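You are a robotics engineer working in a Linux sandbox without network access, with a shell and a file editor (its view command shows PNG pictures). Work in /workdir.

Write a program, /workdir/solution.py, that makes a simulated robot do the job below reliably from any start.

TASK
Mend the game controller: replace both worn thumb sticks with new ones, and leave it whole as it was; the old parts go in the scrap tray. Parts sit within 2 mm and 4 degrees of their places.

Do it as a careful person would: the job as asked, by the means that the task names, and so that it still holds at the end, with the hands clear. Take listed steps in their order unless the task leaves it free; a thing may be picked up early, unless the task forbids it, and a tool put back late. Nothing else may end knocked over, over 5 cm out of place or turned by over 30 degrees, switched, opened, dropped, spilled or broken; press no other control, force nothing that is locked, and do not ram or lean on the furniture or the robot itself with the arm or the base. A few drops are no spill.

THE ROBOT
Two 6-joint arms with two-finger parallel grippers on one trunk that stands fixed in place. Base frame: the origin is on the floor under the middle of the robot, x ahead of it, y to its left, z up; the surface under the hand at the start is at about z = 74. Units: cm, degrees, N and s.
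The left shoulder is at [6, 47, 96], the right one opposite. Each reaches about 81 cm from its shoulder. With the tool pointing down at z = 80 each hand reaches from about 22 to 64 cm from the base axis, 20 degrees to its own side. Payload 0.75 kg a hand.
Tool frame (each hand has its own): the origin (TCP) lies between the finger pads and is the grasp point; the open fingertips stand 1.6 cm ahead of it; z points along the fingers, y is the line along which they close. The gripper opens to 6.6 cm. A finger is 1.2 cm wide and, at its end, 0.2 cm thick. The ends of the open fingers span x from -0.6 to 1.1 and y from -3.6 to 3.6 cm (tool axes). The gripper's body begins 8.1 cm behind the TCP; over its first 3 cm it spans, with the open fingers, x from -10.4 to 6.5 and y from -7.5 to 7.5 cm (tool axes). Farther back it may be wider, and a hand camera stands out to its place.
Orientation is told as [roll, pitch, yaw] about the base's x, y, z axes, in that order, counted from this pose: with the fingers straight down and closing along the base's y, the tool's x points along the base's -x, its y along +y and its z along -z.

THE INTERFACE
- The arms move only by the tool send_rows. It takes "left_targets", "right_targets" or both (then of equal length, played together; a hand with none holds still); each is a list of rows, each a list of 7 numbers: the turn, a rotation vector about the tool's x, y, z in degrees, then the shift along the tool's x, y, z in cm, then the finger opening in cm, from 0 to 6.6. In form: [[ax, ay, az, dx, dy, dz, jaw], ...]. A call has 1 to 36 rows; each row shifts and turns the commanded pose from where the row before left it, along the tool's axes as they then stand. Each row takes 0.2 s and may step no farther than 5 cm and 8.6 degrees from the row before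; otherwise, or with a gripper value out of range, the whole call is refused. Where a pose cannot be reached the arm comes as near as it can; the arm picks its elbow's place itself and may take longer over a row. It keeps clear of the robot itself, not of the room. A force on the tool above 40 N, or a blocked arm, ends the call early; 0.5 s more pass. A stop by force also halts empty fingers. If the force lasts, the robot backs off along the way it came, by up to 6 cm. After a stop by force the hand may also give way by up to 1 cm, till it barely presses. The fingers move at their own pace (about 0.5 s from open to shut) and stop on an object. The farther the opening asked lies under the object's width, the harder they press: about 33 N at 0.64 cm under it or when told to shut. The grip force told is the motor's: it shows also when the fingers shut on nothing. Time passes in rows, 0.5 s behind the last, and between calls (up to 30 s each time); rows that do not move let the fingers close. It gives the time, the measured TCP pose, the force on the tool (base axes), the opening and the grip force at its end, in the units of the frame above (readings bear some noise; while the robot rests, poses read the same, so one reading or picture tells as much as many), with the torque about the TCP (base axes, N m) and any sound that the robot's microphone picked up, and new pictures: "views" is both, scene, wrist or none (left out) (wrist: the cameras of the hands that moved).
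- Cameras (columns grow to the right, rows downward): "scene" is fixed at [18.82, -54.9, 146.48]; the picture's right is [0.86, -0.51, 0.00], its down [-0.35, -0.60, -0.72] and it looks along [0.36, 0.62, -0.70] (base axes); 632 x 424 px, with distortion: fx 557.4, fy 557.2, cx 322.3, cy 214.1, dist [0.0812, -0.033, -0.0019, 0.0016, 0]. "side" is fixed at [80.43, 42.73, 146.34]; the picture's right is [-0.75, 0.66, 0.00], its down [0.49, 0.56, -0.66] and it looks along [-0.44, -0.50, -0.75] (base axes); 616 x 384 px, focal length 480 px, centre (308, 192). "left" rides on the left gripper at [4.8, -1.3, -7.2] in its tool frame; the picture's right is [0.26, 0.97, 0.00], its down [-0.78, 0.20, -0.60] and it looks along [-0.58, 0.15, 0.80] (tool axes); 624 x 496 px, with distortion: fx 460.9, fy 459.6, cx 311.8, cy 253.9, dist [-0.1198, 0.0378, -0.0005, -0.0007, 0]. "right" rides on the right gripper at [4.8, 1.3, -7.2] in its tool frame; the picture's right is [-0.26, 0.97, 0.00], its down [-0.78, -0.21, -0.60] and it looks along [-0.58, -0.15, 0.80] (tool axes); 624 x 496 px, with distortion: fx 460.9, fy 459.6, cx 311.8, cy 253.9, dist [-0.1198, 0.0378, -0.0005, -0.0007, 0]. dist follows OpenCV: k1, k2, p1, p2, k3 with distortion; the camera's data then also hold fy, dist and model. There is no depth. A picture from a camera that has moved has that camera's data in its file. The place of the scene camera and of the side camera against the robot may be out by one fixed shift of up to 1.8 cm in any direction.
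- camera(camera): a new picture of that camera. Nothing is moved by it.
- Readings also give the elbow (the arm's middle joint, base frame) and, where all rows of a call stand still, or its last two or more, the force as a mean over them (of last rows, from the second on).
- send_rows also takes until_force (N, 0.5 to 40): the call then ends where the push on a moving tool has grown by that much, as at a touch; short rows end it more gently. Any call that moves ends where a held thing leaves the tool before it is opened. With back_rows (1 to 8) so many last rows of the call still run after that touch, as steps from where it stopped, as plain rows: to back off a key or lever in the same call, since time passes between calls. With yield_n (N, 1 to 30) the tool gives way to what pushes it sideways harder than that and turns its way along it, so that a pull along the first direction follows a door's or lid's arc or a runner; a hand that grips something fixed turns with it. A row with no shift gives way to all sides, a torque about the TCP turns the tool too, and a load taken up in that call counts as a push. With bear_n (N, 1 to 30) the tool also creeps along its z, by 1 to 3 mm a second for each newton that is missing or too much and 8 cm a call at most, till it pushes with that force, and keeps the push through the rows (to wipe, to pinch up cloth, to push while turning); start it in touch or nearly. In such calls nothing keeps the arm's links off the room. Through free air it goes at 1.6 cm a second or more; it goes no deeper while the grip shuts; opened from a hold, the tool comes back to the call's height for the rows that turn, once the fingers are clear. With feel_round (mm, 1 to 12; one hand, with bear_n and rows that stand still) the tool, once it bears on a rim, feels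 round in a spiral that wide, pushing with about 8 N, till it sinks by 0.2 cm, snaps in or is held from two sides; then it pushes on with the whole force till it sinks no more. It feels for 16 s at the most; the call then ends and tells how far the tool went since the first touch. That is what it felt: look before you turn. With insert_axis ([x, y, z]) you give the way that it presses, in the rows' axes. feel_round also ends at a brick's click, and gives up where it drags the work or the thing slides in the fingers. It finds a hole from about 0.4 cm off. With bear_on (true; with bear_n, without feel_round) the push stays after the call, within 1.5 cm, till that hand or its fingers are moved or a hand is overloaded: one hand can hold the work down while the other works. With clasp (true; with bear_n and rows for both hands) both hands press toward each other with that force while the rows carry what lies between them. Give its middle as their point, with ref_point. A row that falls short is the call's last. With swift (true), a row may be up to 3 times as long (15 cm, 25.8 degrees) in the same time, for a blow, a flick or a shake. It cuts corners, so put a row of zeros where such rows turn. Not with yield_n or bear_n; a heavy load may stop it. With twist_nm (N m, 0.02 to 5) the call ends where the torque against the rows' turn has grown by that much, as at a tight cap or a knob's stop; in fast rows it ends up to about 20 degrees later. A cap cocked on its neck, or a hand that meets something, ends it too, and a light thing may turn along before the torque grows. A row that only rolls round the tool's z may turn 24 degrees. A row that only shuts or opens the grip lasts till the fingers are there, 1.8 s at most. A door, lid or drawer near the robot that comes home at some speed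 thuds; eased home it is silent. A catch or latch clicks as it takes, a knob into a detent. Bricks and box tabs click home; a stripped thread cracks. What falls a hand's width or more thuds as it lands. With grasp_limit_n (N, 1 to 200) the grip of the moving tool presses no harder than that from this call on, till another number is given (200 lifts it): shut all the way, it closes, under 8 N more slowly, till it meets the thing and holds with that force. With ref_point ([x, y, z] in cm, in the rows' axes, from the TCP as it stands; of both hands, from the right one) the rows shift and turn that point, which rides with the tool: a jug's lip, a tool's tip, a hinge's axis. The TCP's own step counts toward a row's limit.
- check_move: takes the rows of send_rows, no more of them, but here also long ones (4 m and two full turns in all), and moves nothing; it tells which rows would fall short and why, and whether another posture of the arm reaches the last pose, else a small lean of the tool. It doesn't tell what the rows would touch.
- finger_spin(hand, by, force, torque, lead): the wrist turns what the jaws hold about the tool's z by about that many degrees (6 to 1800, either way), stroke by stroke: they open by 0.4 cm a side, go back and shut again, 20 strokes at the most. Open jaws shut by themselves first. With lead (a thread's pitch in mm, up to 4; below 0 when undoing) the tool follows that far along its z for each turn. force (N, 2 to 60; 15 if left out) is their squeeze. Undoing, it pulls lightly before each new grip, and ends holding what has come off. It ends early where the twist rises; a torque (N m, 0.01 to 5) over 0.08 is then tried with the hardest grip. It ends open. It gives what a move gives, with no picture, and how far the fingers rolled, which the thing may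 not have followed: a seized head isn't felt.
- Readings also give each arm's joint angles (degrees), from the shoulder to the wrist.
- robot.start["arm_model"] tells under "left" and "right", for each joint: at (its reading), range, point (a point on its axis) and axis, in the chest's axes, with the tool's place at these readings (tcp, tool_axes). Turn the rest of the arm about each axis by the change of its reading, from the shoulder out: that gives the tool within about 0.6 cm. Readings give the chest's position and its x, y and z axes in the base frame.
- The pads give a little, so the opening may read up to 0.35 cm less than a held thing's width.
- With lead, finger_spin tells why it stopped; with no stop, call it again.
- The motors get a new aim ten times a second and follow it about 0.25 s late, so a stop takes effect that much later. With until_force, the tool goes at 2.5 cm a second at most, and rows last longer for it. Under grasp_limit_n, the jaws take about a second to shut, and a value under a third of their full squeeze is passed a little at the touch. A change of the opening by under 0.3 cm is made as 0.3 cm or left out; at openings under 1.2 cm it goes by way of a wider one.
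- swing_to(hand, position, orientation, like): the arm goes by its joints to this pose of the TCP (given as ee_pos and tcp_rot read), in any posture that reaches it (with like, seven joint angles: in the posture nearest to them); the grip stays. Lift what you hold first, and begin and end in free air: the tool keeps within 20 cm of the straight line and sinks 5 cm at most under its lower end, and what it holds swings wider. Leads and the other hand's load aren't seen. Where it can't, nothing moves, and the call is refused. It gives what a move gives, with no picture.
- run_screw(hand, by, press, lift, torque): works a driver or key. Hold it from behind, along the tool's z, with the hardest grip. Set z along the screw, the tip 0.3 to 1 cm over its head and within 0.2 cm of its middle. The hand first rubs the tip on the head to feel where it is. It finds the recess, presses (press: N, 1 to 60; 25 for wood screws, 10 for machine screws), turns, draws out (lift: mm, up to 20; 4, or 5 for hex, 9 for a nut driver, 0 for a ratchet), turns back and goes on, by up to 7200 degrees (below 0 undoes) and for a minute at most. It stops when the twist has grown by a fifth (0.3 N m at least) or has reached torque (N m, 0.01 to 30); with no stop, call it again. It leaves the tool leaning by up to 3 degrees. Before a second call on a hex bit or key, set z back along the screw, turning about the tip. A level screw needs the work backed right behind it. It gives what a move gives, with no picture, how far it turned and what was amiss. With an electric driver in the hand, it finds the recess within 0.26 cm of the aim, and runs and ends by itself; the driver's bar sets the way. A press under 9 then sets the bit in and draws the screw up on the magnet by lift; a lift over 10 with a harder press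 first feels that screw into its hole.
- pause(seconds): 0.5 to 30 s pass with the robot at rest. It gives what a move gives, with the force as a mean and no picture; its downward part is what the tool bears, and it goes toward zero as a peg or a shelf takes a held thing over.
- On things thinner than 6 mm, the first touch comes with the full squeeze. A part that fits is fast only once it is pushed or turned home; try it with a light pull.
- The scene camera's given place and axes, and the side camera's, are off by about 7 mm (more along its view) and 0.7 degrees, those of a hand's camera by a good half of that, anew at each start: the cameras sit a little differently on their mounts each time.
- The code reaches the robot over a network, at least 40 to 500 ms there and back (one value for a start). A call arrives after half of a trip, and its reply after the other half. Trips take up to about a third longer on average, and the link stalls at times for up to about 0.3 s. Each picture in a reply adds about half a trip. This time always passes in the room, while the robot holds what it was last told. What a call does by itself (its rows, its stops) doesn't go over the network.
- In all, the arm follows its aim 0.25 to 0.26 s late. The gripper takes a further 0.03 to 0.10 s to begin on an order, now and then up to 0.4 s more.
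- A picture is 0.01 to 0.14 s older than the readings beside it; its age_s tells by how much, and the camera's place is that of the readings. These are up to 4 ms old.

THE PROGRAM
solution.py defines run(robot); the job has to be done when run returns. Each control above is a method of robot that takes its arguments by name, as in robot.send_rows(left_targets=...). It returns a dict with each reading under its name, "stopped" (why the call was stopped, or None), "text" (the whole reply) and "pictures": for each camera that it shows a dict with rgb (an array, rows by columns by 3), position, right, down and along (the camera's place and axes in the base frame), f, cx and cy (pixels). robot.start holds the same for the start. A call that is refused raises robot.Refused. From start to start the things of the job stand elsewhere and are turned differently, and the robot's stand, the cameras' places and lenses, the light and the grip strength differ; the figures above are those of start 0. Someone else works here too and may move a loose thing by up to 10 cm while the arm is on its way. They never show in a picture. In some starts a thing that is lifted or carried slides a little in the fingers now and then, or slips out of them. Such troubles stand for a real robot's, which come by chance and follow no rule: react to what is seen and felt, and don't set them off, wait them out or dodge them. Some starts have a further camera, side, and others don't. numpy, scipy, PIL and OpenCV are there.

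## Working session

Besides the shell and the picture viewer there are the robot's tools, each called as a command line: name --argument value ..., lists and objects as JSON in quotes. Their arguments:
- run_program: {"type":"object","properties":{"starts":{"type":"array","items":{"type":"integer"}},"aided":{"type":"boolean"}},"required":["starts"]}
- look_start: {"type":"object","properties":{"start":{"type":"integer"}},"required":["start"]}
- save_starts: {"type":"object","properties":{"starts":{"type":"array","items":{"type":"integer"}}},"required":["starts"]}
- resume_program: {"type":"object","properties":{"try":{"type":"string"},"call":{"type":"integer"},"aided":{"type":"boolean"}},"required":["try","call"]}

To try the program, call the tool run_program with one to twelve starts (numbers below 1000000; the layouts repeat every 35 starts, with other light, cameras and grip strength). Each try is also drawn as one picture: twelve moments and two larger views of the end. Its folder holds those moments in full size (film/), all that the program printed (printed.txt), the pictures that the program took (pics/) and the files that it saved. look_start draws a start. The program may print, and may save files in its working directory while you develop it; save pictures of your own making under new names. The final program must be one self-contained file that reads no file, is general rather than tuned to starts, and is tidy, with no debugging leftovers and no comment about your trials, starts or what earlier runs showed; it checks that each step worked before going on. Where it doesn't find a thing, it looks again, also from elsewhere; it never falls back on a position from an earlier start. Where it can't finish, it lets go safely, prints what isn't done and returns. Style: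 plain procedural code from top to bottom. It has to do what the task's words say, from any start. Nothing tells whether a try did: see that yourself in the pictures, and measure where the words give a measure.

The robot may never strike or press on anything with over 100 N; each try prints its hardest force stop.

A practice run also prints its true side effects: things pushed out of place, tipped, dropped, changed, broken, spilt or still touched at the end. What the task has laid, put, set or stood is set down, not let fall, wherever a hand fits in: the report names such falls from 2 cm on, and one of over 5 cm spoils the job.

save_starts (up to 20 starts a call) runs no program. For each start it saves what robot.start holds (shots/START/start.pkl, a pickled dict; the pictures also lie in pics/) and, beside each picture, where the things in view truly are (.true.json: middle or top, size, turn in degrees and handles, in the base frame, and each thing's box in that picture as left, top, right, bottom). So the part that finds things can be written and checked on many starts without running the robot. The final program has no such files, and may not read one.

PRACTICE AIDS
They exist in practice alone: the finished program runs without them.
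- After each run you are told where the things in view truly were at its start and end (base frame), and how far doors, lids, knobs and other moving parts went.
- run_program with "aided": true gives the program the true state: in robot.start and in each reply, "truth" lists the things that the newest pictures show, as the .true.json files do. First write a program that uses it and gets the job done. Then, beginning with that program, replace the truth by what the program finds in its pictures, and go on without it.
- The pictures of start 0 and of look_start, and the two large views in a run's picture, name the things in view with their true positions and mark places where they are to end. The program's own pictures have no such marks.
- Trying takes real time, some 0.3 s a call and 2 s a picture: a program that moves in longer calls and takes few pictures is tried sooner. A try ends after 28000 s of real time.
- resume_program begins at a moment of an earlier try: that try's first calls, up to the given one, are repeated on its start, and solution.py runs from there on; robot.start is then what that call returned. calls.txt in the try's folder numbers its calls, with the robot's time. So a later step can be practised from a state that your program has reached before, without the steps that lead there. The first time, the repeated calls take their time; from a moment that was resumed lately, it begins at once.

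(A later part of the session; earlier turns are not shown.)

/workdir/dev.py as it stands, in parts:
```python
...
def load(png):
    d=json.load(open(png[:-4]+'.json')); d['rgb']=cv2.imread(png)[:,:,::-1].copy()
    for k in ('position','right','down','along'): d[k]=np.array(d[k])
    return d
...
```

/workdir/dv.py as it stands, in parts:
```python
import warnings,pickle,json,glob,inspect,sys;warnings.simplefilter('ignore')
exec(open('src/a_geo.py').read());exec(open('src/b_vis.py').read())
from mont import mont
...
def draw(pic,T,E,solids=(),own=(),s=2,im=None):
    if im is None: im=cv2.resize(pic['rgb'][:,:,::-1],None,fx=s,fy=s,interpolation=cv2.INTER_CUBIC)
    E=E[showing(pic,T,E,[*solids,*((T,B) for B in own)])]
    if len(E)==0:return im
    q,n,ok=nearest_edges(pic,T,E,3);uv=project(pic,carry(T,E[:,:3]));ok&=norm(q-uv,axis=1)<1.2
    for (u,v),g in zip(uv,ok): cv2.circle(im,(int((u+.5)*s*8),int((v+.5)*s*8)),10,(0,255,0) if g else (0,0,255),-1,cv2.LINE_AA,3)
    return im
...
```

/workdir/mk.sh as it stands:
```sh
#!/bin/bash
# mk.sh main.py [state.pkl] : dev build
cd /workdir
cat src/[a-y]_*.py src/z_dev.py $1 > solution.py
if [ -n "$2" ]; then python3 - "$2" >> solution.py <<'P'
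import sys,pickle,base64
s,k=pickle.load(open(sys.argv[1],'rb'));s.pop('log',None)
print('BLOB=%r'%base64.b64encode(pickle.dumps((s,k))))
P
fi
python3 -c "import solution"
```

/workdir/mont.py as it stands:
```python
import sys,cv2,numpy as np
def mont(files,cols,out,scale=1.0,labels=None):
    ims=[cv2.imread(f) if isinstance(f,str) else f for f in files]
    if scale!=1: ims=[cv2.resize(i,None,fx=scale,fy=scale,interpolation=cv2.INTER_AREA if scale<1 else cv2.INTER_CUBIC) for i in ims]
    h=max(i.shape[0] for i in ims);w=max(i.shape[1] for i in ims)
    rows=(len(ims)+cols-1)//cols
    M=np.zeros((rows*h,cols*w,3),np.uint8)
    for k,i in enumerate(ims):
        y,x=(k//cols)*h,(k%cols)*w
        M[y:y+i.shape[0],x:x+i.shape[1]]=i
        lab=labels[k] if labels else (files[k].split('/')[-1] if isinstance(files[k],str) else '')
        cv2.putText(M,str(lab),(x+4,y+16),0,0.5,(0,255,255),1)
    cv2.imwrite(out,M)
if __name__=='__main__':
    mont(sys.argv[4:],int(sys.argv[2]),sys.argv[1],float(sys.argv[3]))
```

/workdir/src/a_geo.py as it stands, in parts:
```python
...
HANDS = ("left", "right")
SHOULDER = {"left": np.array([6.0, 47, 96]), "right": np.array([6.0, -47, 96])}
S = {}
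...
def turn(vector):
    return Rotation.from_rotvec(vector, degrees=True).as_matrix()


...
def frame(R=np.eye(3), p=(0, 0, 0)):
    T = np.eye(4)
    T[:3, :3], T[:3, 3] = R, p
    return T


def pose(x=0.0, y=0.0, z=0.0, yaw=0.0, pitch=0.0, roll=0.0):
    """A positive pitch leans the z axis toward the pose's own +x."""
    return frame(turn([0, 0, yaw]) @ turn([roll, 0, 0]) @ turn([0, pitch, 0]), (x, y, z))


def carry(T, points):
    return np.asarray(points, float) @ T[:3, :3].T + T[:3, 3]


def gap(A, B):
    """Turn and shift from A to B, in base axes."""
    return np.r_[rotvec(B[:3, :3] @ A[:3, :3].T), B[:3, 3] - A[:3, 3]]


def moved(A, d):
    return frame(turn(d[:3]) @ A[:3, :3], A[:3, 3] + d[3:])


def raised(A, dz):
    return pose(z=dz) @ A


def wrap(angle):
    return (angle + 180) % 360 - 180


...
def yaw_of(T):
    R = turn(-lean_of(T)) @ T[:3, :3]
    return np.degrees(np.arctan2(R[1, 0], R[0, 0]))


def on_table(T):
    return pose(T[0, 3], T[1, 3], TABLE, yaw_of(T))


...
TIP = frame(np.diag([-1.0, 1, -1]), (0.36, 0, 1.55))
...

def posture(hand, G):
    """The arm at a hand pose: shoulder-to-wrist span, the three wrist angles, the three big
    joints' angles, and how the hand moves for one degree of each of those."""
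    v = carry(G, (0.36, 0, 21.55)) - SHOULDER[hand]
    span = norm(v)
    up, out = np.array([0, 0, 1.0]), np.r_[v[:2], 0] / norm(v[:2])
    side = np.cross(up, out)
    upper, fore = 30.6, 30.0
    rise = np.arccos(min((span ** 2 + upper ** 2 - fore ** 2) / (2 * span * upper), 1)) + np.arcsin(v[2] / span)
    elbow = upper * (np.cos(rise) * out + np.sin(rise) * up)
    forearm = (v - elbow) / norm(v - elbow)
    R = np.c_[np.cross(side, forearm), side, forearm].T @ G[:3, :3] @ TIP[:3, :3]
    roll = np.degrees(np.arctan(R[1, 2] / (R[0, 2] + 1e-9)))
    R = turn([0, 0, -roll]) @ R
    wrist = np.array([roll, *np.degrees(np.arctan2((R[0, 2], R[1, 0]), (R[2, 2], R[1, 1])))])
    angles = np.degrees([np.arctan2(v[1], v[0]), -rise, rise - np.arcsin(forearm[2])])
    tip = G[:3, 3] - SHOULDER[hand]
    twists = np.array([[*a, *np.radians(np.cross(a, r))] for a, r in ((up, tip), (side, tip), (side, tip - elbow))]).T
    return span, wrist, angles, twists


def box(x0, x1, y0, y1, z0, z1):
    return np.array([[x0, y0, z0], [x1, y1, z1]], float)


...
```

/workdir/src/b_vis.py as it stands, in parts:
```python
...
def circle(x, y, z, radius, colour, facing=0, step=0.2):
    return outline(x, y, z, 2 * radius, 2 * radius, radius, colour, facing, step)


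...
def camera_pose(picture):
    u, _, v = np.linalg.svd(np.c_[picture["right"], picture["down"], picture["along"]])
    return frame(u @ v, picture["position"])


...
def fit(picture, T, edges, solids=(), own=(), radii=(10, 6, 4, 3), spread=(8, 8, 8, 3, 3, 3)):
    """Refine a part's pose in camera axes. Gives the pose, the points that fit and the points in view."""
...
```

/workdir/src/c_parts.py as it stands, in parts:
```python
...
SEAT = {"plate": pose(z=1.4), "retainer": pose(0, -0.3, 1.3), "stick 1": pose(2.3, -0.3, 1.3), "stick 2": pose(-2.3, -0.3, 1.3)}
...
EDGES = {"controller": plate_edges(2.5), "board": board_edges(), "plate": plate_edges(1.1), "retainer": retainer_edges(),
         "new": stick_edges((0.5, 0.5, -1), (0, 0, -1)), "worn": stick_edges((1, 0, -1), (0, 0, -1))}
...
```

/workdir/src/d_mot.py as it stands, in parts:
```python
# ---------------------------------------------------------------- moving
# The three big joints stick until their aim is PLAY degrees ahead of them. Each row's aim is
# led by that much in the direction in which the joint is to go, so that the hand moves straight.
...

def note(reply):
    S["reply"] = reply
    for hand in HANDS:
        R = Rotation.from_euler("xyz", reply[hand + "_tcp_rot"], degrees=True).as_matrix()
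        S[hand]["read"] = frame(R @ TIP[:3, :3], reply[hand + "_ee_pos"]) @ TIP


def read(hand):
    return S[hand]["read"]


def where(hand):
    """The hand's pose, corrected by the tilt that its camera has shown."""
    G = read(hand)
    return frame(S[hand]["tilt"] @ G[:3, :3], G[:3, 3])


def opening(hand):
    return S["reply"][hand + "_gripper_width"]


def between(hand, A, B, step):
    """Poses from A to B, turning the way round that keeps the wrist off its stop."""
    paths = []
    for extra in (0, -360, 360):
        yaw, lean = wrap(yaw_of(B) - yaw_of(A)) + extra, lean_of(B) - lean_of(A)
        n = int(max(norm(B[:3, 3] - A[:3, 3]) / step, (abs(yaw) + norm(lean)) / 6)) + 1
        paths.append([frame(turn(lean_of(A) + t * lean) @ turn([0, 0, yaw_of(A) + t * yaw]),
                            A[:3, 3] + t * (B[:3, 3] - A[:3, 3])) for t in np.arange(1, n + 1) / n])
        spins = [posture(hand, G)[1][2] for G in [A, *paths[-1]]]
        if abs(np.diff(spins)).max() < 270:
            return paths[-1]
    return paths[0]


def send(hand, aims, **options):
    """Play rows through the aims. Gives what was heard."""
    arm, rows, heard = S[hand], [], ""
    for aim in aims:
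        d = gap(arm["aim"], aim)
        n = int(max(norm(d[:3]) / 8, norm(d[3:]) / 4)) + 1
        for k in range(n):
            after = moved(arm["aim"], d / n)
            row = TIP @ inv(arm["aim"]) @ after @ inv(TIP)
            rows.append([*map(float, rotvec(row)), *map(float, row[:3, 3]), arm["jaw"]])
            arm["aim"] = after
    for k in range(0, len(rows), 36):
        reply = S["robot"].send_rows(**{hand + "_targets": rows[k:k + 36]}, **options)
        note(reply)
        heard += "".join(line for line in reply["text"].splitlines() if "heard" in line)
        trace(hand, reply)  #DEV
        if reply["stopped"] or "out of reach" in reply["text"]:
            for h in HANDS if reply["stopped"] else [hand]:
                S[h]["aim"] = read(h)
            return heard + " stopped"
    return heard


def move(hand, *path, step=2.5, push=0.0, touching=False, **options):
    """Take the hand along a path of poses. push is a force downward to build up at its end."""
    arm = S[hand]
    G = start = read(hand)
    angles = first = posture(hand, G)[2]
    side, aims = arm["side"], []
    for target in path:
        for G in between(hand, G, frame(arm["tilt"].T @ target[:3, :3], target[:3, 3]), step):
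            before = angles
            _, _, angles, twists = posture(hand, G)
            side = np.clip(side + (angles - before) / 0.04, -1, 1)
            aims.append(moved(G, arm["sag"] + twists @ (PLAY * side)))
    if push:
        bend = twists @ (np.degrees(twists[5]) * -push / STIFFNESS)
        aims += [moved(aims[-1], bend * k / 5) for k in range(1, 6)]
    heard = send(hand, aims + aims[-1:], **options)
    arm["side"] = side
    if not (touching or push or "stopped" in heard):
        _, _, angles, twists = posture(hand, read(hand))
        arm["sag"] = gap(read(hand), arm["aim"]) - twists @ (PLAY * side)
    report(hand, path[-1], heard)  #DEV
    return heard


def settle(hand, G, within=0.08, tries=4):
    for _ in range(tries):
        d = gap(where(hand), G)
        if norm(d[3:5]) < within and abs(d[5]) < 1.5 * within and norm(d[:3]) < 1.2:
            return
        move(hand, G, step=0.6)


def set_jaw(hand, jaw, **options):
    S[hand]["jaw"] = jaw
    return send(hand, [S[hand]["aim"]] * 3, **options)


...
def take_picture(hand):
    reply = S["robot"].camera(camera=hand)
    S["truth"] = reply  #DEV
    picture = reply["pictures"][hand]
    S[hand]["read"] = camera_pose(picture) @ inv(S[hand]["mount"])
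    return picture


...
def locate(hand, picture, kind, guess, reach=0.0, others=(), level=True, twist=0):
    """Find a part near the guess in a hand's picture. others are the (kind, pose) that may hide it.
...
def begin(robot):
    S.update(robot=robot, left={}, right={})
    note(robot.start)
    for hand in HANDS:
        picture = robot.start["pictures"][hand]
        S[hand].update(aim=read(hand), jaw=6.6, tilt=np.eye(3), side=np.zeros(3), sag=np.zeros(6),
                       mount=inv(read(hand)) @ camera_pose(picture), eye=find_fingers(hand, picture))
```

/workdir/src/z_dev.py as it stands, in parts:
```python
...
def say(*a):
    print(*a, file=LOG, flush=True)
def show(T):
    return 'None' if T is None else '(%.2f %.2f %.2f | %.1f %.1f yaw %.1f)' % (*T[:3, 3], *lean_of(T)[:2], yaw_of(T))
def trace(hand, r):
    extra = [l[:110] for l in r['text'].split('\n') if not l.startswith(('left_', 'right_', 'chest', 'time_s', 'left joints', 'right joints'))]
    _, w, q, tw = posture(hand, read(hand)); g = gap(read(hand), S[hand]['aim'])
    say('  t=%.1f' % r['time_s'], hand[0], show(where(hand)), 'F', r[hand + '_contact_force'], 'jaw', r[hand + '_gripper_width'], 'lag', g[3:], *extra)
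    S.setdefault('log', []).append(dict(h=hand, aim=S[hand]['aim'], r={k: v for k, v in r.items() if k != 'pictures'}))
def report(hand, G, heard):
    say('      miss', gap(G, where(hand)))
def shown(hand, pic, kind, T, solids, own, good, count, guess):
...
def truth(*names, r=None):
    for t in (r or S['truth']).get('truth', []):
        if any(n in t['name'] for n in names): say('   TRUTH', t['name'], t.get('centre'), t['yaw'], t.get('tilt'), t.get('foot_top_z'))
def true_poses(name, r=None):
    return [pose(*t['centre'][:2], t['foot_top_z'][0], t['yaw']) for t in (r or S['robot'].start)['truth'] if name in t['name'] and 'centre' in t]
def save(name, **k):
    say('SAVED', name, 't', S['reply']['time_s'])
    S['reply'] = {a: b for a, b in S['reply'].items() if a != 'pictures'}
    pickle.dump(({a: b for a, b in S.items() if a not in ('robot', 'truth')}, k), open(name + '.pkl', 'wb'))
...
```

View /workdir/v/a.png

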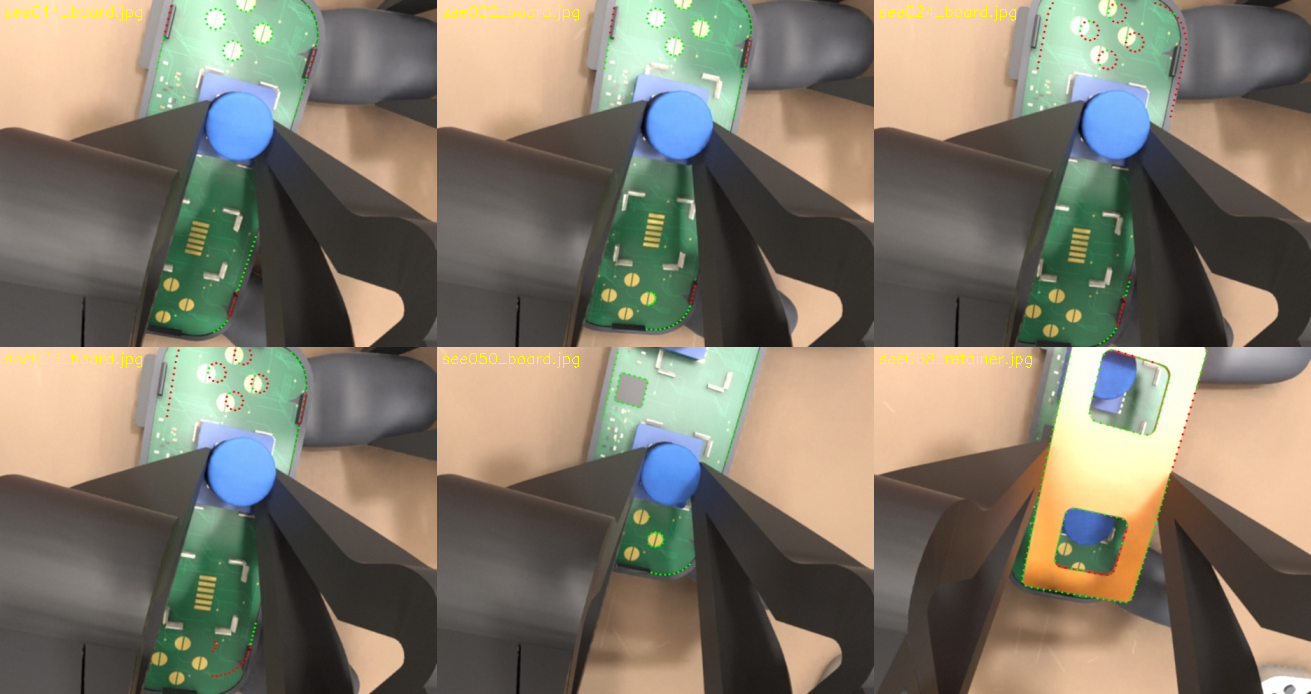

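```bash
cd /workdir && python3 - <<'E'
s=open('src/a_geo.py').read()
a=s.index('def posture(');b=s.index('def box(')
s=s[:a]+'''def posture(hand, G):
    """The arm at a hand pose: the span from shoulder to wrist, the six joint angles, and how
    the hand turns and shifts for one degree of each joint."""
    v = carry(G, (0.36, 0, 21.55)) - SHOULDER[hand]
    span = norm(v)
    up, out = np.array([0, 0, 1.0]), np.r_[v[:2], 0] / norm(v[:2])
    side = np.cross(up, out)
    upper, fore = 30.6, 30.0
    rise = np.arccos(min((span ** 2 + upper ** 2 - fore ** 2) / (2 * span * upper), 1)) + np.arcsin(v[2] / span)
    elbow = upper * (np.cos(rise) * out + np.sin(rise) * up)
    forearm = (v - elbow) / norm(v - elbow)
    R = np.c_[np.cross(side, forearm), side, forearm].T @ G[:3, :3] @ TIP[:3, :3]
    roll = np.arctan(R[1, 2] / (R[0, 2] + 1e-9))
    R = turn([0, 0, -np.degrees(roll)]) @ R
    angles = np.degrees([np.arctan2(v[1], v[0]), -rise, rise - np.arcsin(forearm[2]),
                         roll, np.arctan2(R[0, 2], R[2, 2]), np.arctan2(R[1, 0], R[1, 1])])
    axes = np.array([up, side, side, forearm, turn(forearm * angles[3]) @ side, -G[:3, 2]])
    levers = G[:3, 3] - SHOULDER[hand] - [0 * v, 0 * v, elbow, v, v, v]
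    return span, angles, np.c_[axes, np.radians(np.cross(axes, levers))].T


'''+s[b:]
open('src/a_geo.py','w').write(s)
s=open('src/d_mot.py').read()
a=s.index('# The three big');b=s.index('def note(')
s=s[:a]+'''# A joint rests short of its aim by a steady sag, and sticks until the aim is PLAY degrees ahead
# of that. Each row's aim is led by both, so that the hand moves straight.

PLAY = np.array([0.22, 0.8, 0.42, 0.25, 0.2, 0.25])
STIFFNESS = np.array([430.0, 430, 430, 110, 110, 110])


'''+s[b:]
s=s.replace('posture(hand, G)[1][2] for G','posture(hand, G)[1][5] for G')
a=s.index('def move(');b=s.index('def settle(')
s=s[:a]+'''def bend(hand, G, force):
    """How far the aim must lead the hand for it to push down with this force."""
    twists = posture(hand, G)[2]
    return twists @ (np.degrees(twists[5]) * -force / STIFFNESS)


def move(hand, *path, step=2.5, touching=False):
    """Take the hand along a path of poses. In free air the joints' sag is learnt on the way."""
    arm = S[hand]
    G = read(hand)
    angles, side, aims = posture(hand, G)[1], arm["side"], []
    for target in path:
        for G in between(hand, G, frame(arm["tilt"].T @ target[:3, :3], target[:3, 3]), step):
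            before = angles
            _, angles, twists = posture(hand, G)
            side = np.clip(side + wrap(angles - before) / 0.05, -1, 1)
            aims.append(moved(G, twists @ (arm["sag"] + PLAY * side)))
    heard = send(hand, aims + aims[-1:])
    arm["side"] = side
    if not touching and "stopped" not in heard:
        _, angles, twists = posture(hand, read(hand))
        if arm.pop("lost", False):
            arm["aim"] = moved(read(hand), twists @ (arm["sag"] + PLAY * side))
        lag = np.clip(wrap(posture(hand, arm["aim"])[1] - angles), -4, 4)
        arm["sag"] = np.clip(0.6 * arm["sag"] + 0.4 * (lag - PLAY * side), lag - PLAY, lag + PLAY)
        arm["side"] = (lag - arm["sag"]) / PLAY
    report(hand, path[-1], heard)  #DEV
    return heard


def shove(hand, force):
    """Add to the hand's downward push."""
    A, d = S[hand]["aim"], bend(hand, read(hand), force)
    return send(hand, [moved(A, d * k / 3) for k in (1, 2, 3, 3)])


def feel(hand, way, force, width):
    """Go down (way -1) or up (1) till the held part bears, then feel round for its opening."""
    axis = TIP[:3, :3] @ where(hand)[2, :3] * way
    heard = send(hand, [S[hand]["aim"]] * 4, bear_n=force, feel_round=width, insert_axis=axis.tolist())
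    arm = S[hand]
    arm["aim"], arm["lost"] = moved(read(hand), posture(hand, read(hand))[2] @ arm["sag"] + bend(hand, read(hand), -8 * way)), True
    return heard


'''+s[b:]
s=s.replace('side=np.zeros(3)','side=np.zeros(6)')
s=s.replace('''        if reply["stopped"] or "out of reach" in reply["text"]:
            for h in''','''        if "feel_round" not in options and (reply["stopped"] or "out of reach" in reply["text"]):
            for h in''')
open('src/d_mot.py','w').write(s)
s=open('src/z_dev.py').read()
s=s.replace("_, w, q, tw = posture(hand, read(hand)); g","g").replace("l[:110]","l[:140]")
s=s.replace("say('      miss', gap(G, where(hand)))","say('      miss', gap(G, where(hand))[3:], 'sag', S[hand]['sag'])")
s=s.replace("say('SAVED', name, 't', S['reply']['time_s'])","say('SAVED', name, 't', S['reply']['time_s'])")
open('src/z_dev.py','w').write(s)
E
cat > e7.py <<'E'
def see(hand, kind, guess, **k):
    p = take_picture(hand); T = locate(hand, p, kind, guess, **k)
    if T is None: T = locate(hand, p, kind, guess, **{**k, 'reach': 1.5, 'twist': 4})
    return guess if T is None else T
def pull(h, name, mode):
    G = where(h); move(h, raised(G, 0.1), step=0.1, touching=True)
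    for k in range(1, 12):
        heard = shove(h, -2.5) if mode else move(h, raised(G, 0.4 * k), step=0.4, touching=True)
        if 'pop' in heard: break
    say('   JUMP', gap(G, where(h)), 'holder', show(where('right')), S['reply']['right_contact_force']); take_picture(h); truth(name, 'game', 'worn')
def park(h, G, jaw, name):
    A = where(h); move(h, raised(A, max(0, 79 - A[2, 3])), raised(G, 79 - G[2, 3]))
    move(h, raised(G, 0.8)); move(h, raised(G, -0.3), step=0.3, touching=True)
    set_jaw(h, jaw); move(h, raised(where(h), 4), step=1)
def run(robot):
    begin(robot); h, g = HANDS
    W = on_table(true_poses('face')[0])
    move(h, W @ pose(-20, 0, 18, 180))
    hold = pose(5.7, -5, 1.0, 105, -40, 10)
    move(g, W @ pose(5, -7, 10, 105, -15, 5)); V = see(g, 'controller', W, reach=2.5)
    set_jaw(g, 5.5)
    move(g, V @ hold @ pose(z=4)); V = see(g, 'controller', V, reach=1)
    move(g, V @ hold @ pose(z=1.5), step=1); V = see(g, 'controller', V, reach=0.6)
    move(g, V @ hold, step=0.5); settle(g, V @ hold, 0.15, 2); truth('game')
    set_jaw(g, 0); shove(g, 12); V = see(g, 'controller', V); truth('game')
    grip = pose(0, 0, 1.9, 180, 20)
    move(h, raised(W @ grip, 6)); W = see(h, 'controller', W, reach=2.5)
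    move(h, raised(W @ grip, 2)); W = see(h, 'controller', W, reach=0.6)
    move(h, W @ grip, step=0.5); settle(h, W @ grip); W = see(h, 'controller', W)
    set_jaw(h, 0); W = see(h, 'controller', W); held = inv(where(h)) @ W @ SEAT['plate']
    save('s_plate', W=W, held=held)
    pull(h, 'face', 0); move(h, raised(W @ SEAT['plate'], 3.3) @ inv(held), step=0.3)
    PP = pose(31, 27, W[2, 3], yaw_of(W)); park(h, PP @ inv(held), 6.6, 'face'); PP = see(h, 'plate', PP, reach=1)
    grip = pose(0, 0, 0.3, 180, 20); set_jaw(h, 4.7); knobs = lambda: [('worn', W @ SEAT[s]) for s in ('stick 1', 'stick 2')]
    R = W @ SEAT['retainer']
    move(h, raised(R @ grip, 5)); R = see(h, 'retainer', R, reach=1.5, others=knobs()); W = see(h, 'board', R @ inv(SEAT['retainer']), others=knobs() + [('retainer', R)])
    say('RETAINER in board', show(inv(W) @ R))
    move(h, raised(R @ grip, 1.5)); R = see(h, 'retainer', R, reach=0.4, others=knobs())
    move(h, R @ grip, step=0.5); settle(h, R @ grip); R = see(h, 'retainer', R, others=knobs())
    save('s_ret', W=W, R=R, PP=PP)
    set_jaw(h, 0); R = see(h, 'retainer', R, others=knobs()); held = inv(where(h)) @ R
    pull(h, 'retain', 0)
    feel(h, 1, 8, 4); say('   UP', gap(R, where(h) @ held)); take_picture(h); truth('retain', 'game', 'worn')
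E
./mk.sh e7.py
```

```text
(no output)
```

run_program --starts '[1]' --aided true

```text
start 1: the program ran to its end; ended at 84 s after 61 calls; force stops 0; side effects: gc body is still touched; gc retainer is still touched; picture: runs/016_start1/film.png
truly, at the start (base frame, cm): game controller middle [37.7, 6.8, 75.1], turned -104.0 degrees; new thumb stick middle [48.6, 10.4, 75.3], turned 78.0 degrees; new thumb stick middle [51.2, 18.1, 75.3], turned -68.0 degrees; stick retainer middle [39.8, 6.3, 75.7], turned -104.0 degrees; controller faceplate middle [40.1, 6.2, 76.1], turned -104.0 degrees; worn thumb stick middle [40.3, 8.5, 76.6], turned -104.0 degrees; worn thumb stick middle [39.2, 4.1, 76.6], turned -104.0 degrees; scrap top [48.8, -12.0, 74.4], turned -90.0 degrees; scrap tray middle [48.8, -12.0, 75.4], turned -90.0 degrees; cloth tray middle [41.8, -35.0, 75.1], turned -90.0 degrees; flat battery middle [41.8, 51.0, 75.4], turned -90.0 degrees; phone frame middle [32.6, 51.0, 75.4], turned -90.0 degrees; large parts rest middle [41.8, 51.0, 74.9], turned -90.0 degrees; phone back shell middle [51.0, 51.0, 75.5], turned -90.0 degrees; controller leaflet middle [70.4, 8.6, 87.3], turned -87.0 degrees
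truly, at the end (base frame, cm): game controller middle [38.0, 6.7, 75.1], turned -106.0 degrees; new thumb stick middle [48.6, 10.4, 75.3], turned 78.0 degrees; new thumb stick middle [51.2, 18.1, 75.3], turned -68.0 degrees; stick retainer middle [40.5, 6.6, 88.2], turned -105.0 degrees; controller faceplate middle [30.5, 26.7, 74.6], turned -107.0 degrees; worn thumb stick middle [40.6, 8.3, 76.8], turned -106.0 degrees; worn thumb stick middle [39.3, 3.9, 76.7], turned -106.0 degrees; scrap top [48.8, -12.0, 74.4], turned -90.0 degrees; scrap tray middle [48.8, -12.0, 75.4], turned -90.0 degrees; controller leaflet middle [70.4, 8.6, 87.3], turned -87.0 degrees; cloth tray middle [41.8, -35.0, 75.1], turned -90.0 degrees
```

```bash
cd /workdir && grep -v "see#" runs/016_start1/log.txt | cut -c1-200
```

```text
  t=3.8 l (45.05 25.64 91.80 | 0.3 0.1 yaw 75.9) F [-6.0, 3.8, -0.1] jaw 6.6 lag [ 0.22  0.06 -0.21]
      miss [ 0.11  0.03 -0.2 ] sag [ 0.01 -0.18  0.11 -0.1  -0.11 -0.02]
  t=6.5 r (32.01 3.09 83.53 | 4.5 -14.9 yaw 0.8) F [-3.3, -10.0, 0.8] jaw 6.6 lag [ 0.02  0.15 -0.06]
      miss [-0.09  0.05 -0.47] sag [-0.08 -0.33  0.26  0.08 -0.5   0.2 ]
  t=8.3 r (32.15 3.20 83.57 | 4.9 -14.6 yaw 0.7) F [-1.2, -3.4, 1.1] jaw 5.5 lag [-0.12  0.04 -0.1 ]
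  t=10.2 r (31.19 1.57 77.89 | 10.3 -39.6 yaw -1.2) F [0.9, 1.5, 2.9] jaw 5.5 lag [-0.48 -0.27 -0.68]
      miss [ 0.13  0.03 -0.12] sag [ 0.17 -0.35  0.21  0.18 -0.26  0.16]
  t=12.0 r (32.30 2.06 75.82 | 10.3 -39.7 yaw -0.8) F [-1.8, -7.5, 3.0] jaw 5.5 lag [ 0.02  0.09 -0.2 ]
      miss [-0.07  0.02 -0.16] sag [ 0.17 -0.37 -0.04  0.3  -0.07  0.07]
  t=13.8 r (33.37 2.50 74.88 | 9.9 -40.0 yaw -1.4) F [-3.2, -6.4, 2.9] jaw 5.5 lag [ 0.05 -0.04 -0.23]
      miss [-0.02  0.23  0.02] sag [ 0.04 -0.46  0.12  0.38 -0.13  0.09]
  t=14.8 r (33.37 2.38 74.87 | 9.7 -39.4 yaw -2.2) F [1.3, 7.7, -4.8] jaw 5.5 lag [ 0.06 -0.04  0.81]
      miss [-0.03  0.11  0.01] sag [ 0.08 -0.46  0.41 -0.   -0.06  0.22]
   TRUTH game controller [37.7, 6.8, 75.1] -104.0 0 [74.0, 76.1]
  t=16.5 r (33.41 2.34 74.90 | 9.8 -39.6 yaw -1.9) F [2.2, 6.5, -1.0] jaw 3.01 lag [0.02 0.   0.77]
  t=17.9 r (33.38 2.31 74.86 | 9.9 -39.4 yaw -1.8) F [1.1, 2.8, 6.5] jaw 3.01 lag [-0.48 -0.98 -1.24]
   TRUTH game controller [37.8, 6.9, 75.1] -105.0 1 [73.9, 76.3]
  t=20.9 l (40.16 6.37 81.52 | -19.0 5.0 yaw 76.3) F [-6.2, 5.6, 1.6] jaw 6.6 lag [-0.14 -0.46  0.02]
      miss [ 0.06  0.17 -0.38] sag [-0.09 -0.36  0.17 -0.38 -0.21  0.34]
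  t=22.5 l (40.83 6.52 78.48 | -19.6 3.4 yaw 79.6) F [1.2, -0.7, 2.5] jaw 6.6 lag [-0.51  0.16 -0.45]
      miss [ 0.3   0.05 -0.17] sag [-0.17 -0.52  0.64 -0.65 -0.22  0.3 ]
  t=24.5 l (40.56 6.64 76.38 | -19.7 4.0 yaw 80.4) F [-0.7, 1.2, 2.6] jaw 6.6 lag [-0.5  -0.13 -0.35]
      miss [-0.31  0.15 -0.33] sag [-0.21 -0.56  0.41 -0.42 -0.18  0.2 ]
  t=25.6 l (40.65 6.66 76.74 | -19.5 3.8 yaw 79.8) F [-0.2, 1.5, -3.2] jaw 6.6 lag [ 0.24 -0.78  1.26]
      miss [-0.22  0.18  0.03] sag [-0.25 -0.45 -0.04 -0.41 -0.29 -0.1 ]
  t=26.6 l (40.93 6.38 76.74 | -19.5 3.0 yaw 80.0) F [-5.5, 5.6, 2.3] jaw 6.6 lag [-0.1  -0.41 -0.1 ]
      miss [ 0.07 -0.1   0.04] sag [-0.16 -0.4  -0.01 -0.62 -0.15  0.11]
  t=27.7 l (40.67 6.35 76.75 | -19.9 3.9 yaw 80.1) F [-3.1, 2.4, 2.3] jaw 6.6 lag [-0.06  0.15 -0.42]
      miss [-0.2  -0.13  0.04] sag [-0.08 -0.41  0.03 -0.44 -0.31  0.08]
  t=28.8 l (40.93 6.47 76.69 | -19.6 3.2 yaw 80.0) F [2.4, -2.7, -0.8] jaw 6.6 lag [0.08 0.08 0.25]
      miss [ 0.07 -0.02 -0.02] sag [-0.02 -0.42  0.06 -0.55 -0.22  0.14]
  t=30.6 l (40.86 6.46 76.66 | -19.7 3.4 yaw 80.1) F [2.6, -3.0, 0.4] jaw 5.32 lag [0.15 0.09 0.28]
SAVED s_plate t 30.6
  t=31.9 l (40.85 6.48 76.65 | -19.6 3.3 yaw 80.1) F [-0.2, -2.8, -4.7] jaw 5.32 lag [ 0.42 -0.04  1.05]
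      miss [-0.22  0.02 -0.12] sag [-0.02 -0.42  0.06 -0.55 -0.22  0.14]
  t=33.2 l (41.06 6.39 77.09 | -19.7 3.5 yaw 79.9) F [-0.3, 0.5, -3.7] jaw 5.32 lag [ 0.61 -0.29  1.33] heard: pop
      miss [-0.02 -0.07  0.02] sag [-0.02 -0.42  0.06 -0.55 -0.22  0.14]
   JUMP [-0.05  0.19 -0.09 -0.02 -0.07  0.42] holder (33.38 2.30 74.86 | 9.7 -38.2 yaw -2.0) [0.5, 2.7, 6.8]
   TRUTH game controller [37.9, 6.8, 75.1] -106.0 1 [73.9, 76.3]
   TRUTH controller faceplate [40.6, 6.1, 76.6] -106.0 1 [75.9, 77.3]
   TRUTH worn thumb stick [40.6, 8.4, 76.6] -106.0 1 [75.4, 77.9]
   TRUTH worn thumb stick [39.3, 4.0, 76.6] -106.0 1 [75.3, 77.9]
  t=36.4 l (41.10 6.64 79.87 | -19.3 3.3 yaw 80.0) F [7.5, -5.6, -3.2] jaw 5.32 lag [-0.2  -0.42  1.02] heard: pop, pop, pop
      miss [ 0.03  0.17 -0.1 ] sag [-0.11 -0.46  0.04 -0.68 -0.27  0.17]
  t=39.4 l (31.37 26.72 79.46 | -20.4 2.2 yaw 80.2) F [4.9, -3.0, -3.5] jaw 5.32 lag [-0.08  0.25  0.11]
      miss [ 0.35 -0.37  0.46] sag [ 0.1  -0.16  0.06 -0.12 -0.11  0.01]
  t=40.7 l (31.06 27.13 75.92 | -19.9 3.2 yaw 80.3) F [0.6, -1.3, 2.7] jaw 5.32 lag [-0.36  0.3  -0.32]
      miss [ 0.04  0.05 -0.15] sag [-0.02 -0.29  0.01  0.39 -0.04 -0.53]
  t=42.4 l (31.28 27.08 75.07 | -19.7 3.1 yaw 80.5) F [-2.9, 2.8, 3.9] jaw 5.32 lag [-0.13 -0.1  -0.3 ]
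      miss [ 0.25 -0.01  0.1 ] sag [-0.02 -0.29  0.01  0.39 -0.04 -0.53]
  t=43.9 l (31.26 26.99 75.02 | -19.6 3.1 yaw 80.2) F [-1.7, 1.4, 2.7] jaw 6.6 lag [-0.11 -0.01 -0.25]
  t=45.8 l (31.58 26.89 79.32 | -19.8 2.6 yaw 79.5) F [-0.2, -0.7, -4.8] jaw 6.6 lag [ 0.09 -0.13  0.39]
      miss [ 0.33 -0.1   0.29] sag [-0.06 -0.16  0.17  0.31 -0.1  -0.86]
  t=47.5 l (31.61 26.88 79.37 | -20.4 2.8 yaw 79.8) F [1.0, -0.2, -4.8] jaw 4.71 lag [ 0.07 -0.13  0.34]
  t=50.2 l (40.78 6.82 80.99 | -18.9 3.9 yaw 79.9) F [-6.4, 6.5, 1.4] jaw 4.71 lag [-0.2  -0.4  -0.15]
      miss [ 0.03  0.38 -0.37] sag [-0.23 -0.25  0.01  0.05 -0.16 -0.45]
RETAINER in board (-0.05 -0.31 1.56 | 0.0 0.0 yaw -0.3)
  t=52.1 l (40.59 6.60 77.63 | -19.1 4.0 yaw 79.4) F [-3.4, 2.8, 2.1] jaw 4.71 lag [-0.57 -0.39 -0.29]
      miss [ 0.01  0.31 -0.4 ] sag [-0.37 -0.36 -0.08 -0.37 -0.13  0.36]
  t=53.8 l (40.57 6.21 76.40 | -19.4 3.7 yaw 78.6) F [-0.5, -0.2, 3.6] jaw 4.71 lag [-0.21  0.1  -0.41]
      miss [-0.12 -0.13 -0.09] sag [-0.03 -0.38 -0.08 -0.79 -0.02  0.6 ]
  t=54.9 l (40.67 6.39 76.46 | -19.7 4.1 yaw 79.0) F [3.2, -2.7, -0.9] jaw 4.71 lag [-0.08 -0.1   0.33]
      miss [-0.02  0.05 -0.03] sag [-0.09 -0.41 -0.06 -0.67 -0.12  0.52]
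SAVED s_ret t 54.9
  t=56.6 l (40.56 6.42 76.45 | -19.7 4.1 yaw 78.9) F [1.0, -1.3, 0.3] jaw 3.61 lag [ 0.03 -0.12  0.34]
  t=58.0 l (40.54 6.44 76.60 | -19.8 4.1 yaw 78.7) F [-1.2, -0.8, -2.2] jaw 3.61 lag [ 0.34 -0.23  0.98]
      miss [-0.24  0.04  0.02] sag [-0.09 -0.41 -0.06 -0.67 -0.12  0.52]
  t=59.1 l (40.73 6.38 76.89 | -19.6 4.0 yaw 78.6) F [-0.5, -0.7, -5.0] jaw 3.61 lag [ 0.61 -0.45  1.39]
      miss [-0.05 -0.02  0.01] sag [-0.09 -0.41 -0.06 -0.67 -0.12  0.52]
  t=60.1 l (40.86 6.24 77.37 | -20.1 3.6 yaw 78.8) F [6.5, -6.1, -4.6] jaw 3.61 lag [ 0.18 -0.09  0.94]
      miss [ 0.07 -0.16  0.09] sag [-0.09 -0.41 -0.06 -0.67 -0.12  0.52]
  t=61.2 l (40.78 6.37 77.76 | -20.0 3.9 yaw 78.6) F [5.7, -5.1, -3.9] jaw 3.61 lag [ 0.15 -0.08  0.9 ]
      miss [-0.01 -0.03  0.08] sag [-0.09 -0.41 -0.06 -0.67 -0.12  0.52]
  t=62.3 l (40.80 6.38 78.18 | -20.1 3.8 yaw 78.6) F [5.1, -5.1, -3.7] jaw 3.61 lag [-0.08 -0.25  0.88]
      miss [ 0.01 -0.02  0.1 ] sag [-0.09 -0.41 -0.06 -0.67 -0.12  0.52]
  t=63.4 l (40.77 6.39 78.48 | -20.0 3.9 yaw 78.6) F [3.0, -1.8, -4.1] jaw 3.61 lag [ 0.06 -0.55  1.21]
      miss [-0.02 -0.01  0.  ] sag [-0.09 -0.41 -0.06 -0.67 -0.12  0.52]
  t=64.5 l (40.84 6.43 78.95 | -19.7 3.8 yaw 78.5) F [0.3, 0.3, -4.1] jaw 3.61 lag [ 0.15 -0.73  1.34]
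      miss [0.05 0.03 0.07] sag [-0.09 -0.41 -0.06 -0.67 -0.12  0.52]
  t=65.5 l (40.81 6.40 79.28 | -19.7 3.8 yaw 78.5) F [5.6, -4.9, -3.9] jaw 3.61 lag [-0.22 -0.36  0.98]
      miss [ 0.02 -0.   -0.  ] sag [-0.09 -0.41 -0.06 -0.67 -0.12  0.52]
  t=66.8 l (40.76 6.43 79.67 | -19.7 3.9 yaw 78.5) F [5.8, -3.3, -3.8] jaw 3.61 lag [-0.15 -0.36  0.99]
      miss [-0.03  0.03 -0.01] sag [-0.09 -0.41 -0.06 -0.67 -0.12  0.52]
  t=68.1 l (40.73 6.44 80.04 | -19.7 3.9 yaw 78.5) F [5.1, -4.3, -4.0] jaw 3.61 lag [-0.14 -0.37  1.02]
      miss [-0.06  0.04 -0.04] sag [-0.09 -0.41 -0.06 -0.67 -0.12  0.52]
  t=69.4 l (40.77 6.33 80.58 | -19.9 3.9 yaw 78.3) F [-0.3, 0.2, -4.5] jaw 3.61 lag [ 0.25 -0.56  1.31]
      miss [-0.02 -0.08  0.1 ] sag [-0.09 -0.41 -0.06 -0.67 -0.12  0.52]
  t=70.4 l (40.75 6.36 80.97 | -20.0 3.8 yaw 78.5) F [6.1, -5.6, -3.6] jaw 3.61 lag [-0.06 -0.2   0.89]
      miss [-0.04 -0.04  0.09] sag [-0.09 -0.41 -0.06 -0.67 -0.12  0.52]
   JUMP [-0.2  -0.01 -0.3  -0.04 -0.04  4.49] holder (33.40 2.21 74.84 | 9.6 -38.2 yaw -2.1) [1.1, 1.9, 6.7]
   TRUTH game controller [38.0, 6.7, 75.1] -106.0 1 [73.9, 76.3]
   TRUTH stick retainer [40.3, 6.1, 80.4] -106.0 1 [79.9, 80.9]
   TRUTH worn thumb stick [40.6, 8.3, 76.8] -106.0 1 [75.5, 78.1]
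   TRUTH worn thumb stick [39.3, 3.9, 76.7] -106.0 1 [75.5, 78.0]
  t=83.4 l (40.74 6.73 88.74 | -19.6 4.3 yaw 78.5) F [0.6, -2.0, -3.2] jaw 3.61 lag [-0.05 -0.57 -6.88]
   UP [ 0.19  0.4  -0.46 -0.05  0.33 12.26]
   TRUTH game controller [38.0, 6.7, 75.1] -106.0 1 [73.9, 76.3]
   TRUTH stick retainer [40.5, 6.6, 88.1] -105.0 1 [87.6, 88.7]
   TRUTH worn thumb stick [40.6, 8.3, 76.8] -106.0 1 [75.5, 78.1]
   TRUTH worn thumb stick [39.3, 3.9, 76.7] -106.0 1 [75.5, 78.0]
```

```bash
cd /workdir && ls runs/016_start1 | tr '\n' ' '; grep -n "30.6\|54.9" runs/016_start1/calls.txt; python3 mont.py v/a.png 2 1 runs/016_start1/see004_controller.jpg runs/016_start1/see008_controller.jpg runs/016_start1/see010_retainer.jpg runs/016_start1/see014_retainer.jpg
```

```text
calls.txt film film.png log.txt pics printed.txt s_plate.pkl s_ret.pkl see001_controller.jpg see002_controller.jpg see003_controller.jpg see004_controller.jpg see005_controller.jpg see006_controller.jpg see007_controller.jpg see008_controller.jpg see009_plate.jpg see010_retainer.jpg see011_board.jpg see012_retainer.jpg see013_retainer.jpg see014_retainer.jpg solution.py 24:24 30.6 s send_rows
43:43 54.9 s send_rows
```

View /workdir/v/a.png

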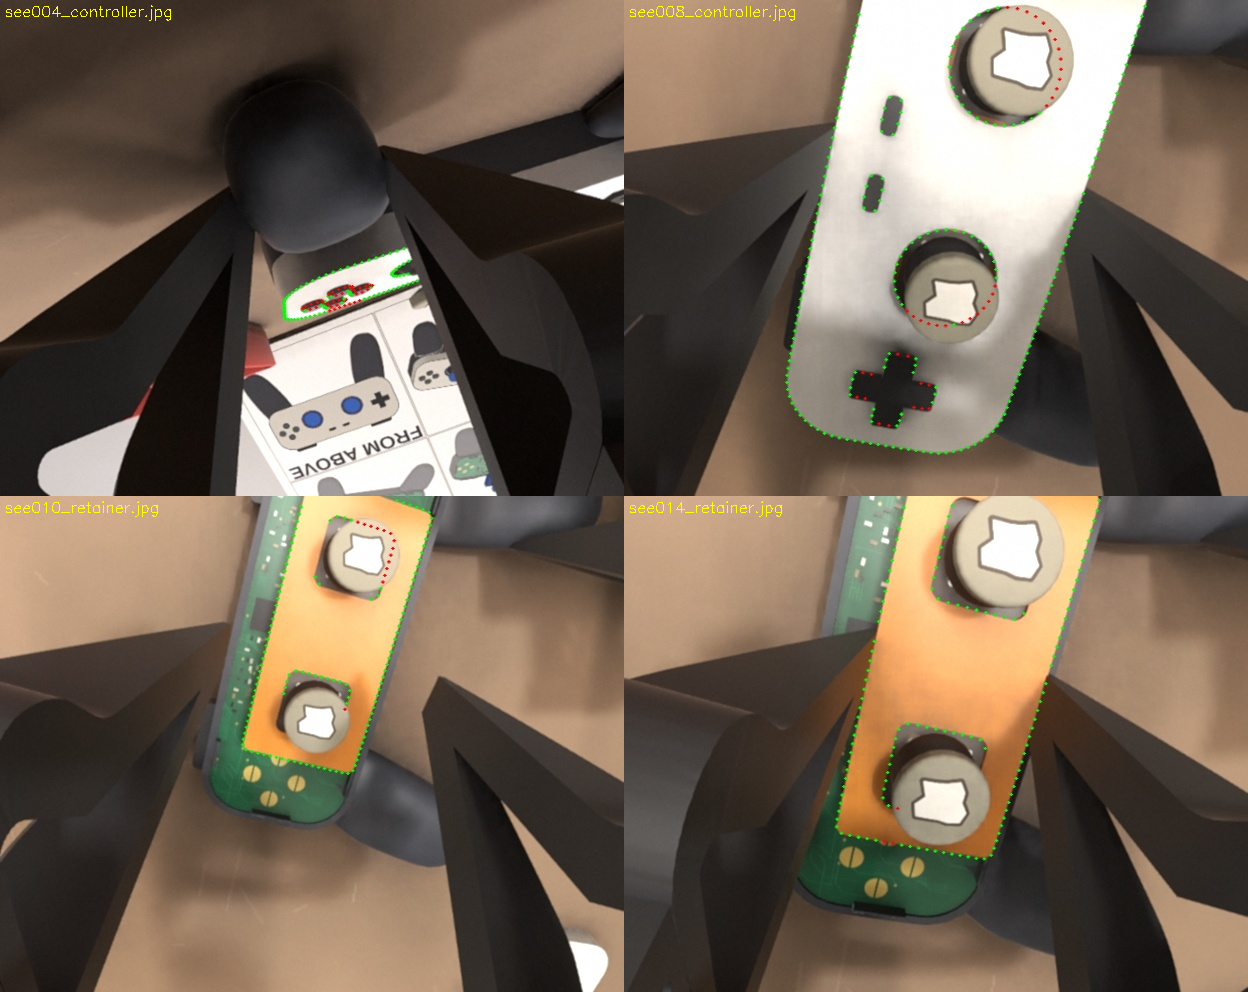

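```bash
cd /workdir && cat > t16.py <<'E'
exec(open('dv.py').read());exec(open('src/c_parts.py').read())
import re
def caps(colour,z=2.39,r=0.92,z2=2.07,r2=0.92):
    return np.concatenate([np.r_[circle(x,0,z,r,colour,-1,0.1),circle(x,0,z2,r2,colour,1,0.1)] for x in (-2.3,2.3)])
def pics(run):
    return [f for f in sorted(glob.glob(run+'/pics/*_left.png'))]
ims=[]
for run,pk,kind,col in (('runs/016_start1','s_plate','plate',(-1.5,0,1.5)),('runs/016_start1','s_ret','retainer',(1,0,-1))):
    s,k=pickle.load(open(run+'/'+pk+'.pkl','rb'));arm=s['left']
    P=[load(f) for f in pics(run)];G=arm['read']
    p=min(P,key=lambda p:norm(gap(camera_pose(p)@inv(arm['mount']),G)))
    G=camera_pose(p)@inv(arm['mount']);G=frame(arm['tilt']@G[:3,:3],G[:3,3]);eye=G@arm['eye']
    T=inv(eye)@(k['W']@SEAT['plate'] if kind=='plate' else k['R']);T,g,c=fit(p,T,EDGES[kind]);print(kind,g,c)
    C=T@(pose(0,-0.3,0.03) if kind=='plate' else pose(0,0,0.13))
    for sp in ((0.1,0.1,2,1,1,0.02),(0.1,0.1,2,1,1,1)):
        C2,g,c=fit(p,C,caps(col),radii=(8,5,3,3),spread=sp);print(g,c,show(inv(T)@C2))
    ims.append(draw(p,C2,caps(col))[:800,450:1050])
cv2.imwrite('v/a.png',np.hstack(ims))
E
python3 t16.py; grep "see#1[0-7]\|see#[6-9] " runs/011_start1/log.txt | cut -c1-150
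```

```text
plate 205 246
70 111 (0.01 -0.29 -0.02 | 0.0 -0.0 yaw -0.1)
73 112 (0.00 -0.29 -0.04 | -0.0 0.0 yaw -0.1)
retainer 135 166
71 105 (-0.05 -0.00 0.08 | 0.0 -0.0 yaw 0.3)
76 105 (-0.05 -0.01 0.05 | -0.0 -0.0 yaw 0.2)
  see#6 l controller 251/261 (40.38 6.37 74.69 | -3.5 1.5 yaw -99.9) hand in it (0.31 -0.19 7.08 | -0.3 -15.4 yaw 176.1)
  see#7 l controller 226/251 (40.94 6.85 74.76 | 0.3 -0.1 yaw -99.4) hand in it (0.05 -0.07 3.67 | -0.3 -20.0 yaw 179.7)
  see#8 l controller 207/247 (41.01 6.85 74.75 | 0.1 -0.1 yaw -99.3) hand in it (0.03 0.12 1.95 | -0.0 -20.3 yaw 179.7)
  see#9 l controller 205/247 (41.12 6.79 74.74 | 0.0 0.0 yaw -99.8) hand in it (0.01 0.01 1.95 | 0.1 -20.3 yaw -179.8)
  see#10 l plate 219/247 (41.41 6.69 79.35 | -0.2 -0.1 yaw -99.9) hand in it (0.01 0.01 0.55 | 0.1 -20.3 yaw -179.8)
  see#11 l plate 262/262 (31.14 26.93 74.49 | 0.7 -0.3 yaw -100.1) hand in it (-0.13 0.27 4.92 | 0.5 -21.2 yaw 179.2)
  see#12 l retainer 138/140 (40.60 6.73 76.08 | -0.5 2.0 yaw -100.3) hand in it (-0.33 0.11 4.58 | 1.5 -18.3 yaw -179.4)
  see#13 l board 141/192 (41.09 6.69 74.86 | -1.0 -1.0 yaw -100.3) hand in it (-0.27 -0.12 5.80 | 0.4 -17.5 yaw -179.3)
  see#14 l retainer 138/139 (40.89 6.85 76.11 | 1.3 0.3 yaw -100.1) hand in it (-0.19 0.11 1.73 | 0.5 -20.7 yaw -179.5)
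  see#15 l retainer 135/137 (40.88 6.81 76.10 | -0.1 -0.1 yaw -100.0) hand in it (-0.07 0.24 0.36 | -0.1 -20.5 yaw 180.0)
  see#16 l retainer 119/126 (41.05 6.70 76.06 | 0.2 0.1 yaw -100.7) hand in it (-0.06 0.00 0.40 | 0.2 -20.5 yaw -179.6)
  see#17 l retainer 140/162 (41.17 6.46 79.32 | -0.3 0.4 yaw -101.5) hand in it (-0.06 0.01 0.40 | 0.4 -20.1 yaw -179.7)
```

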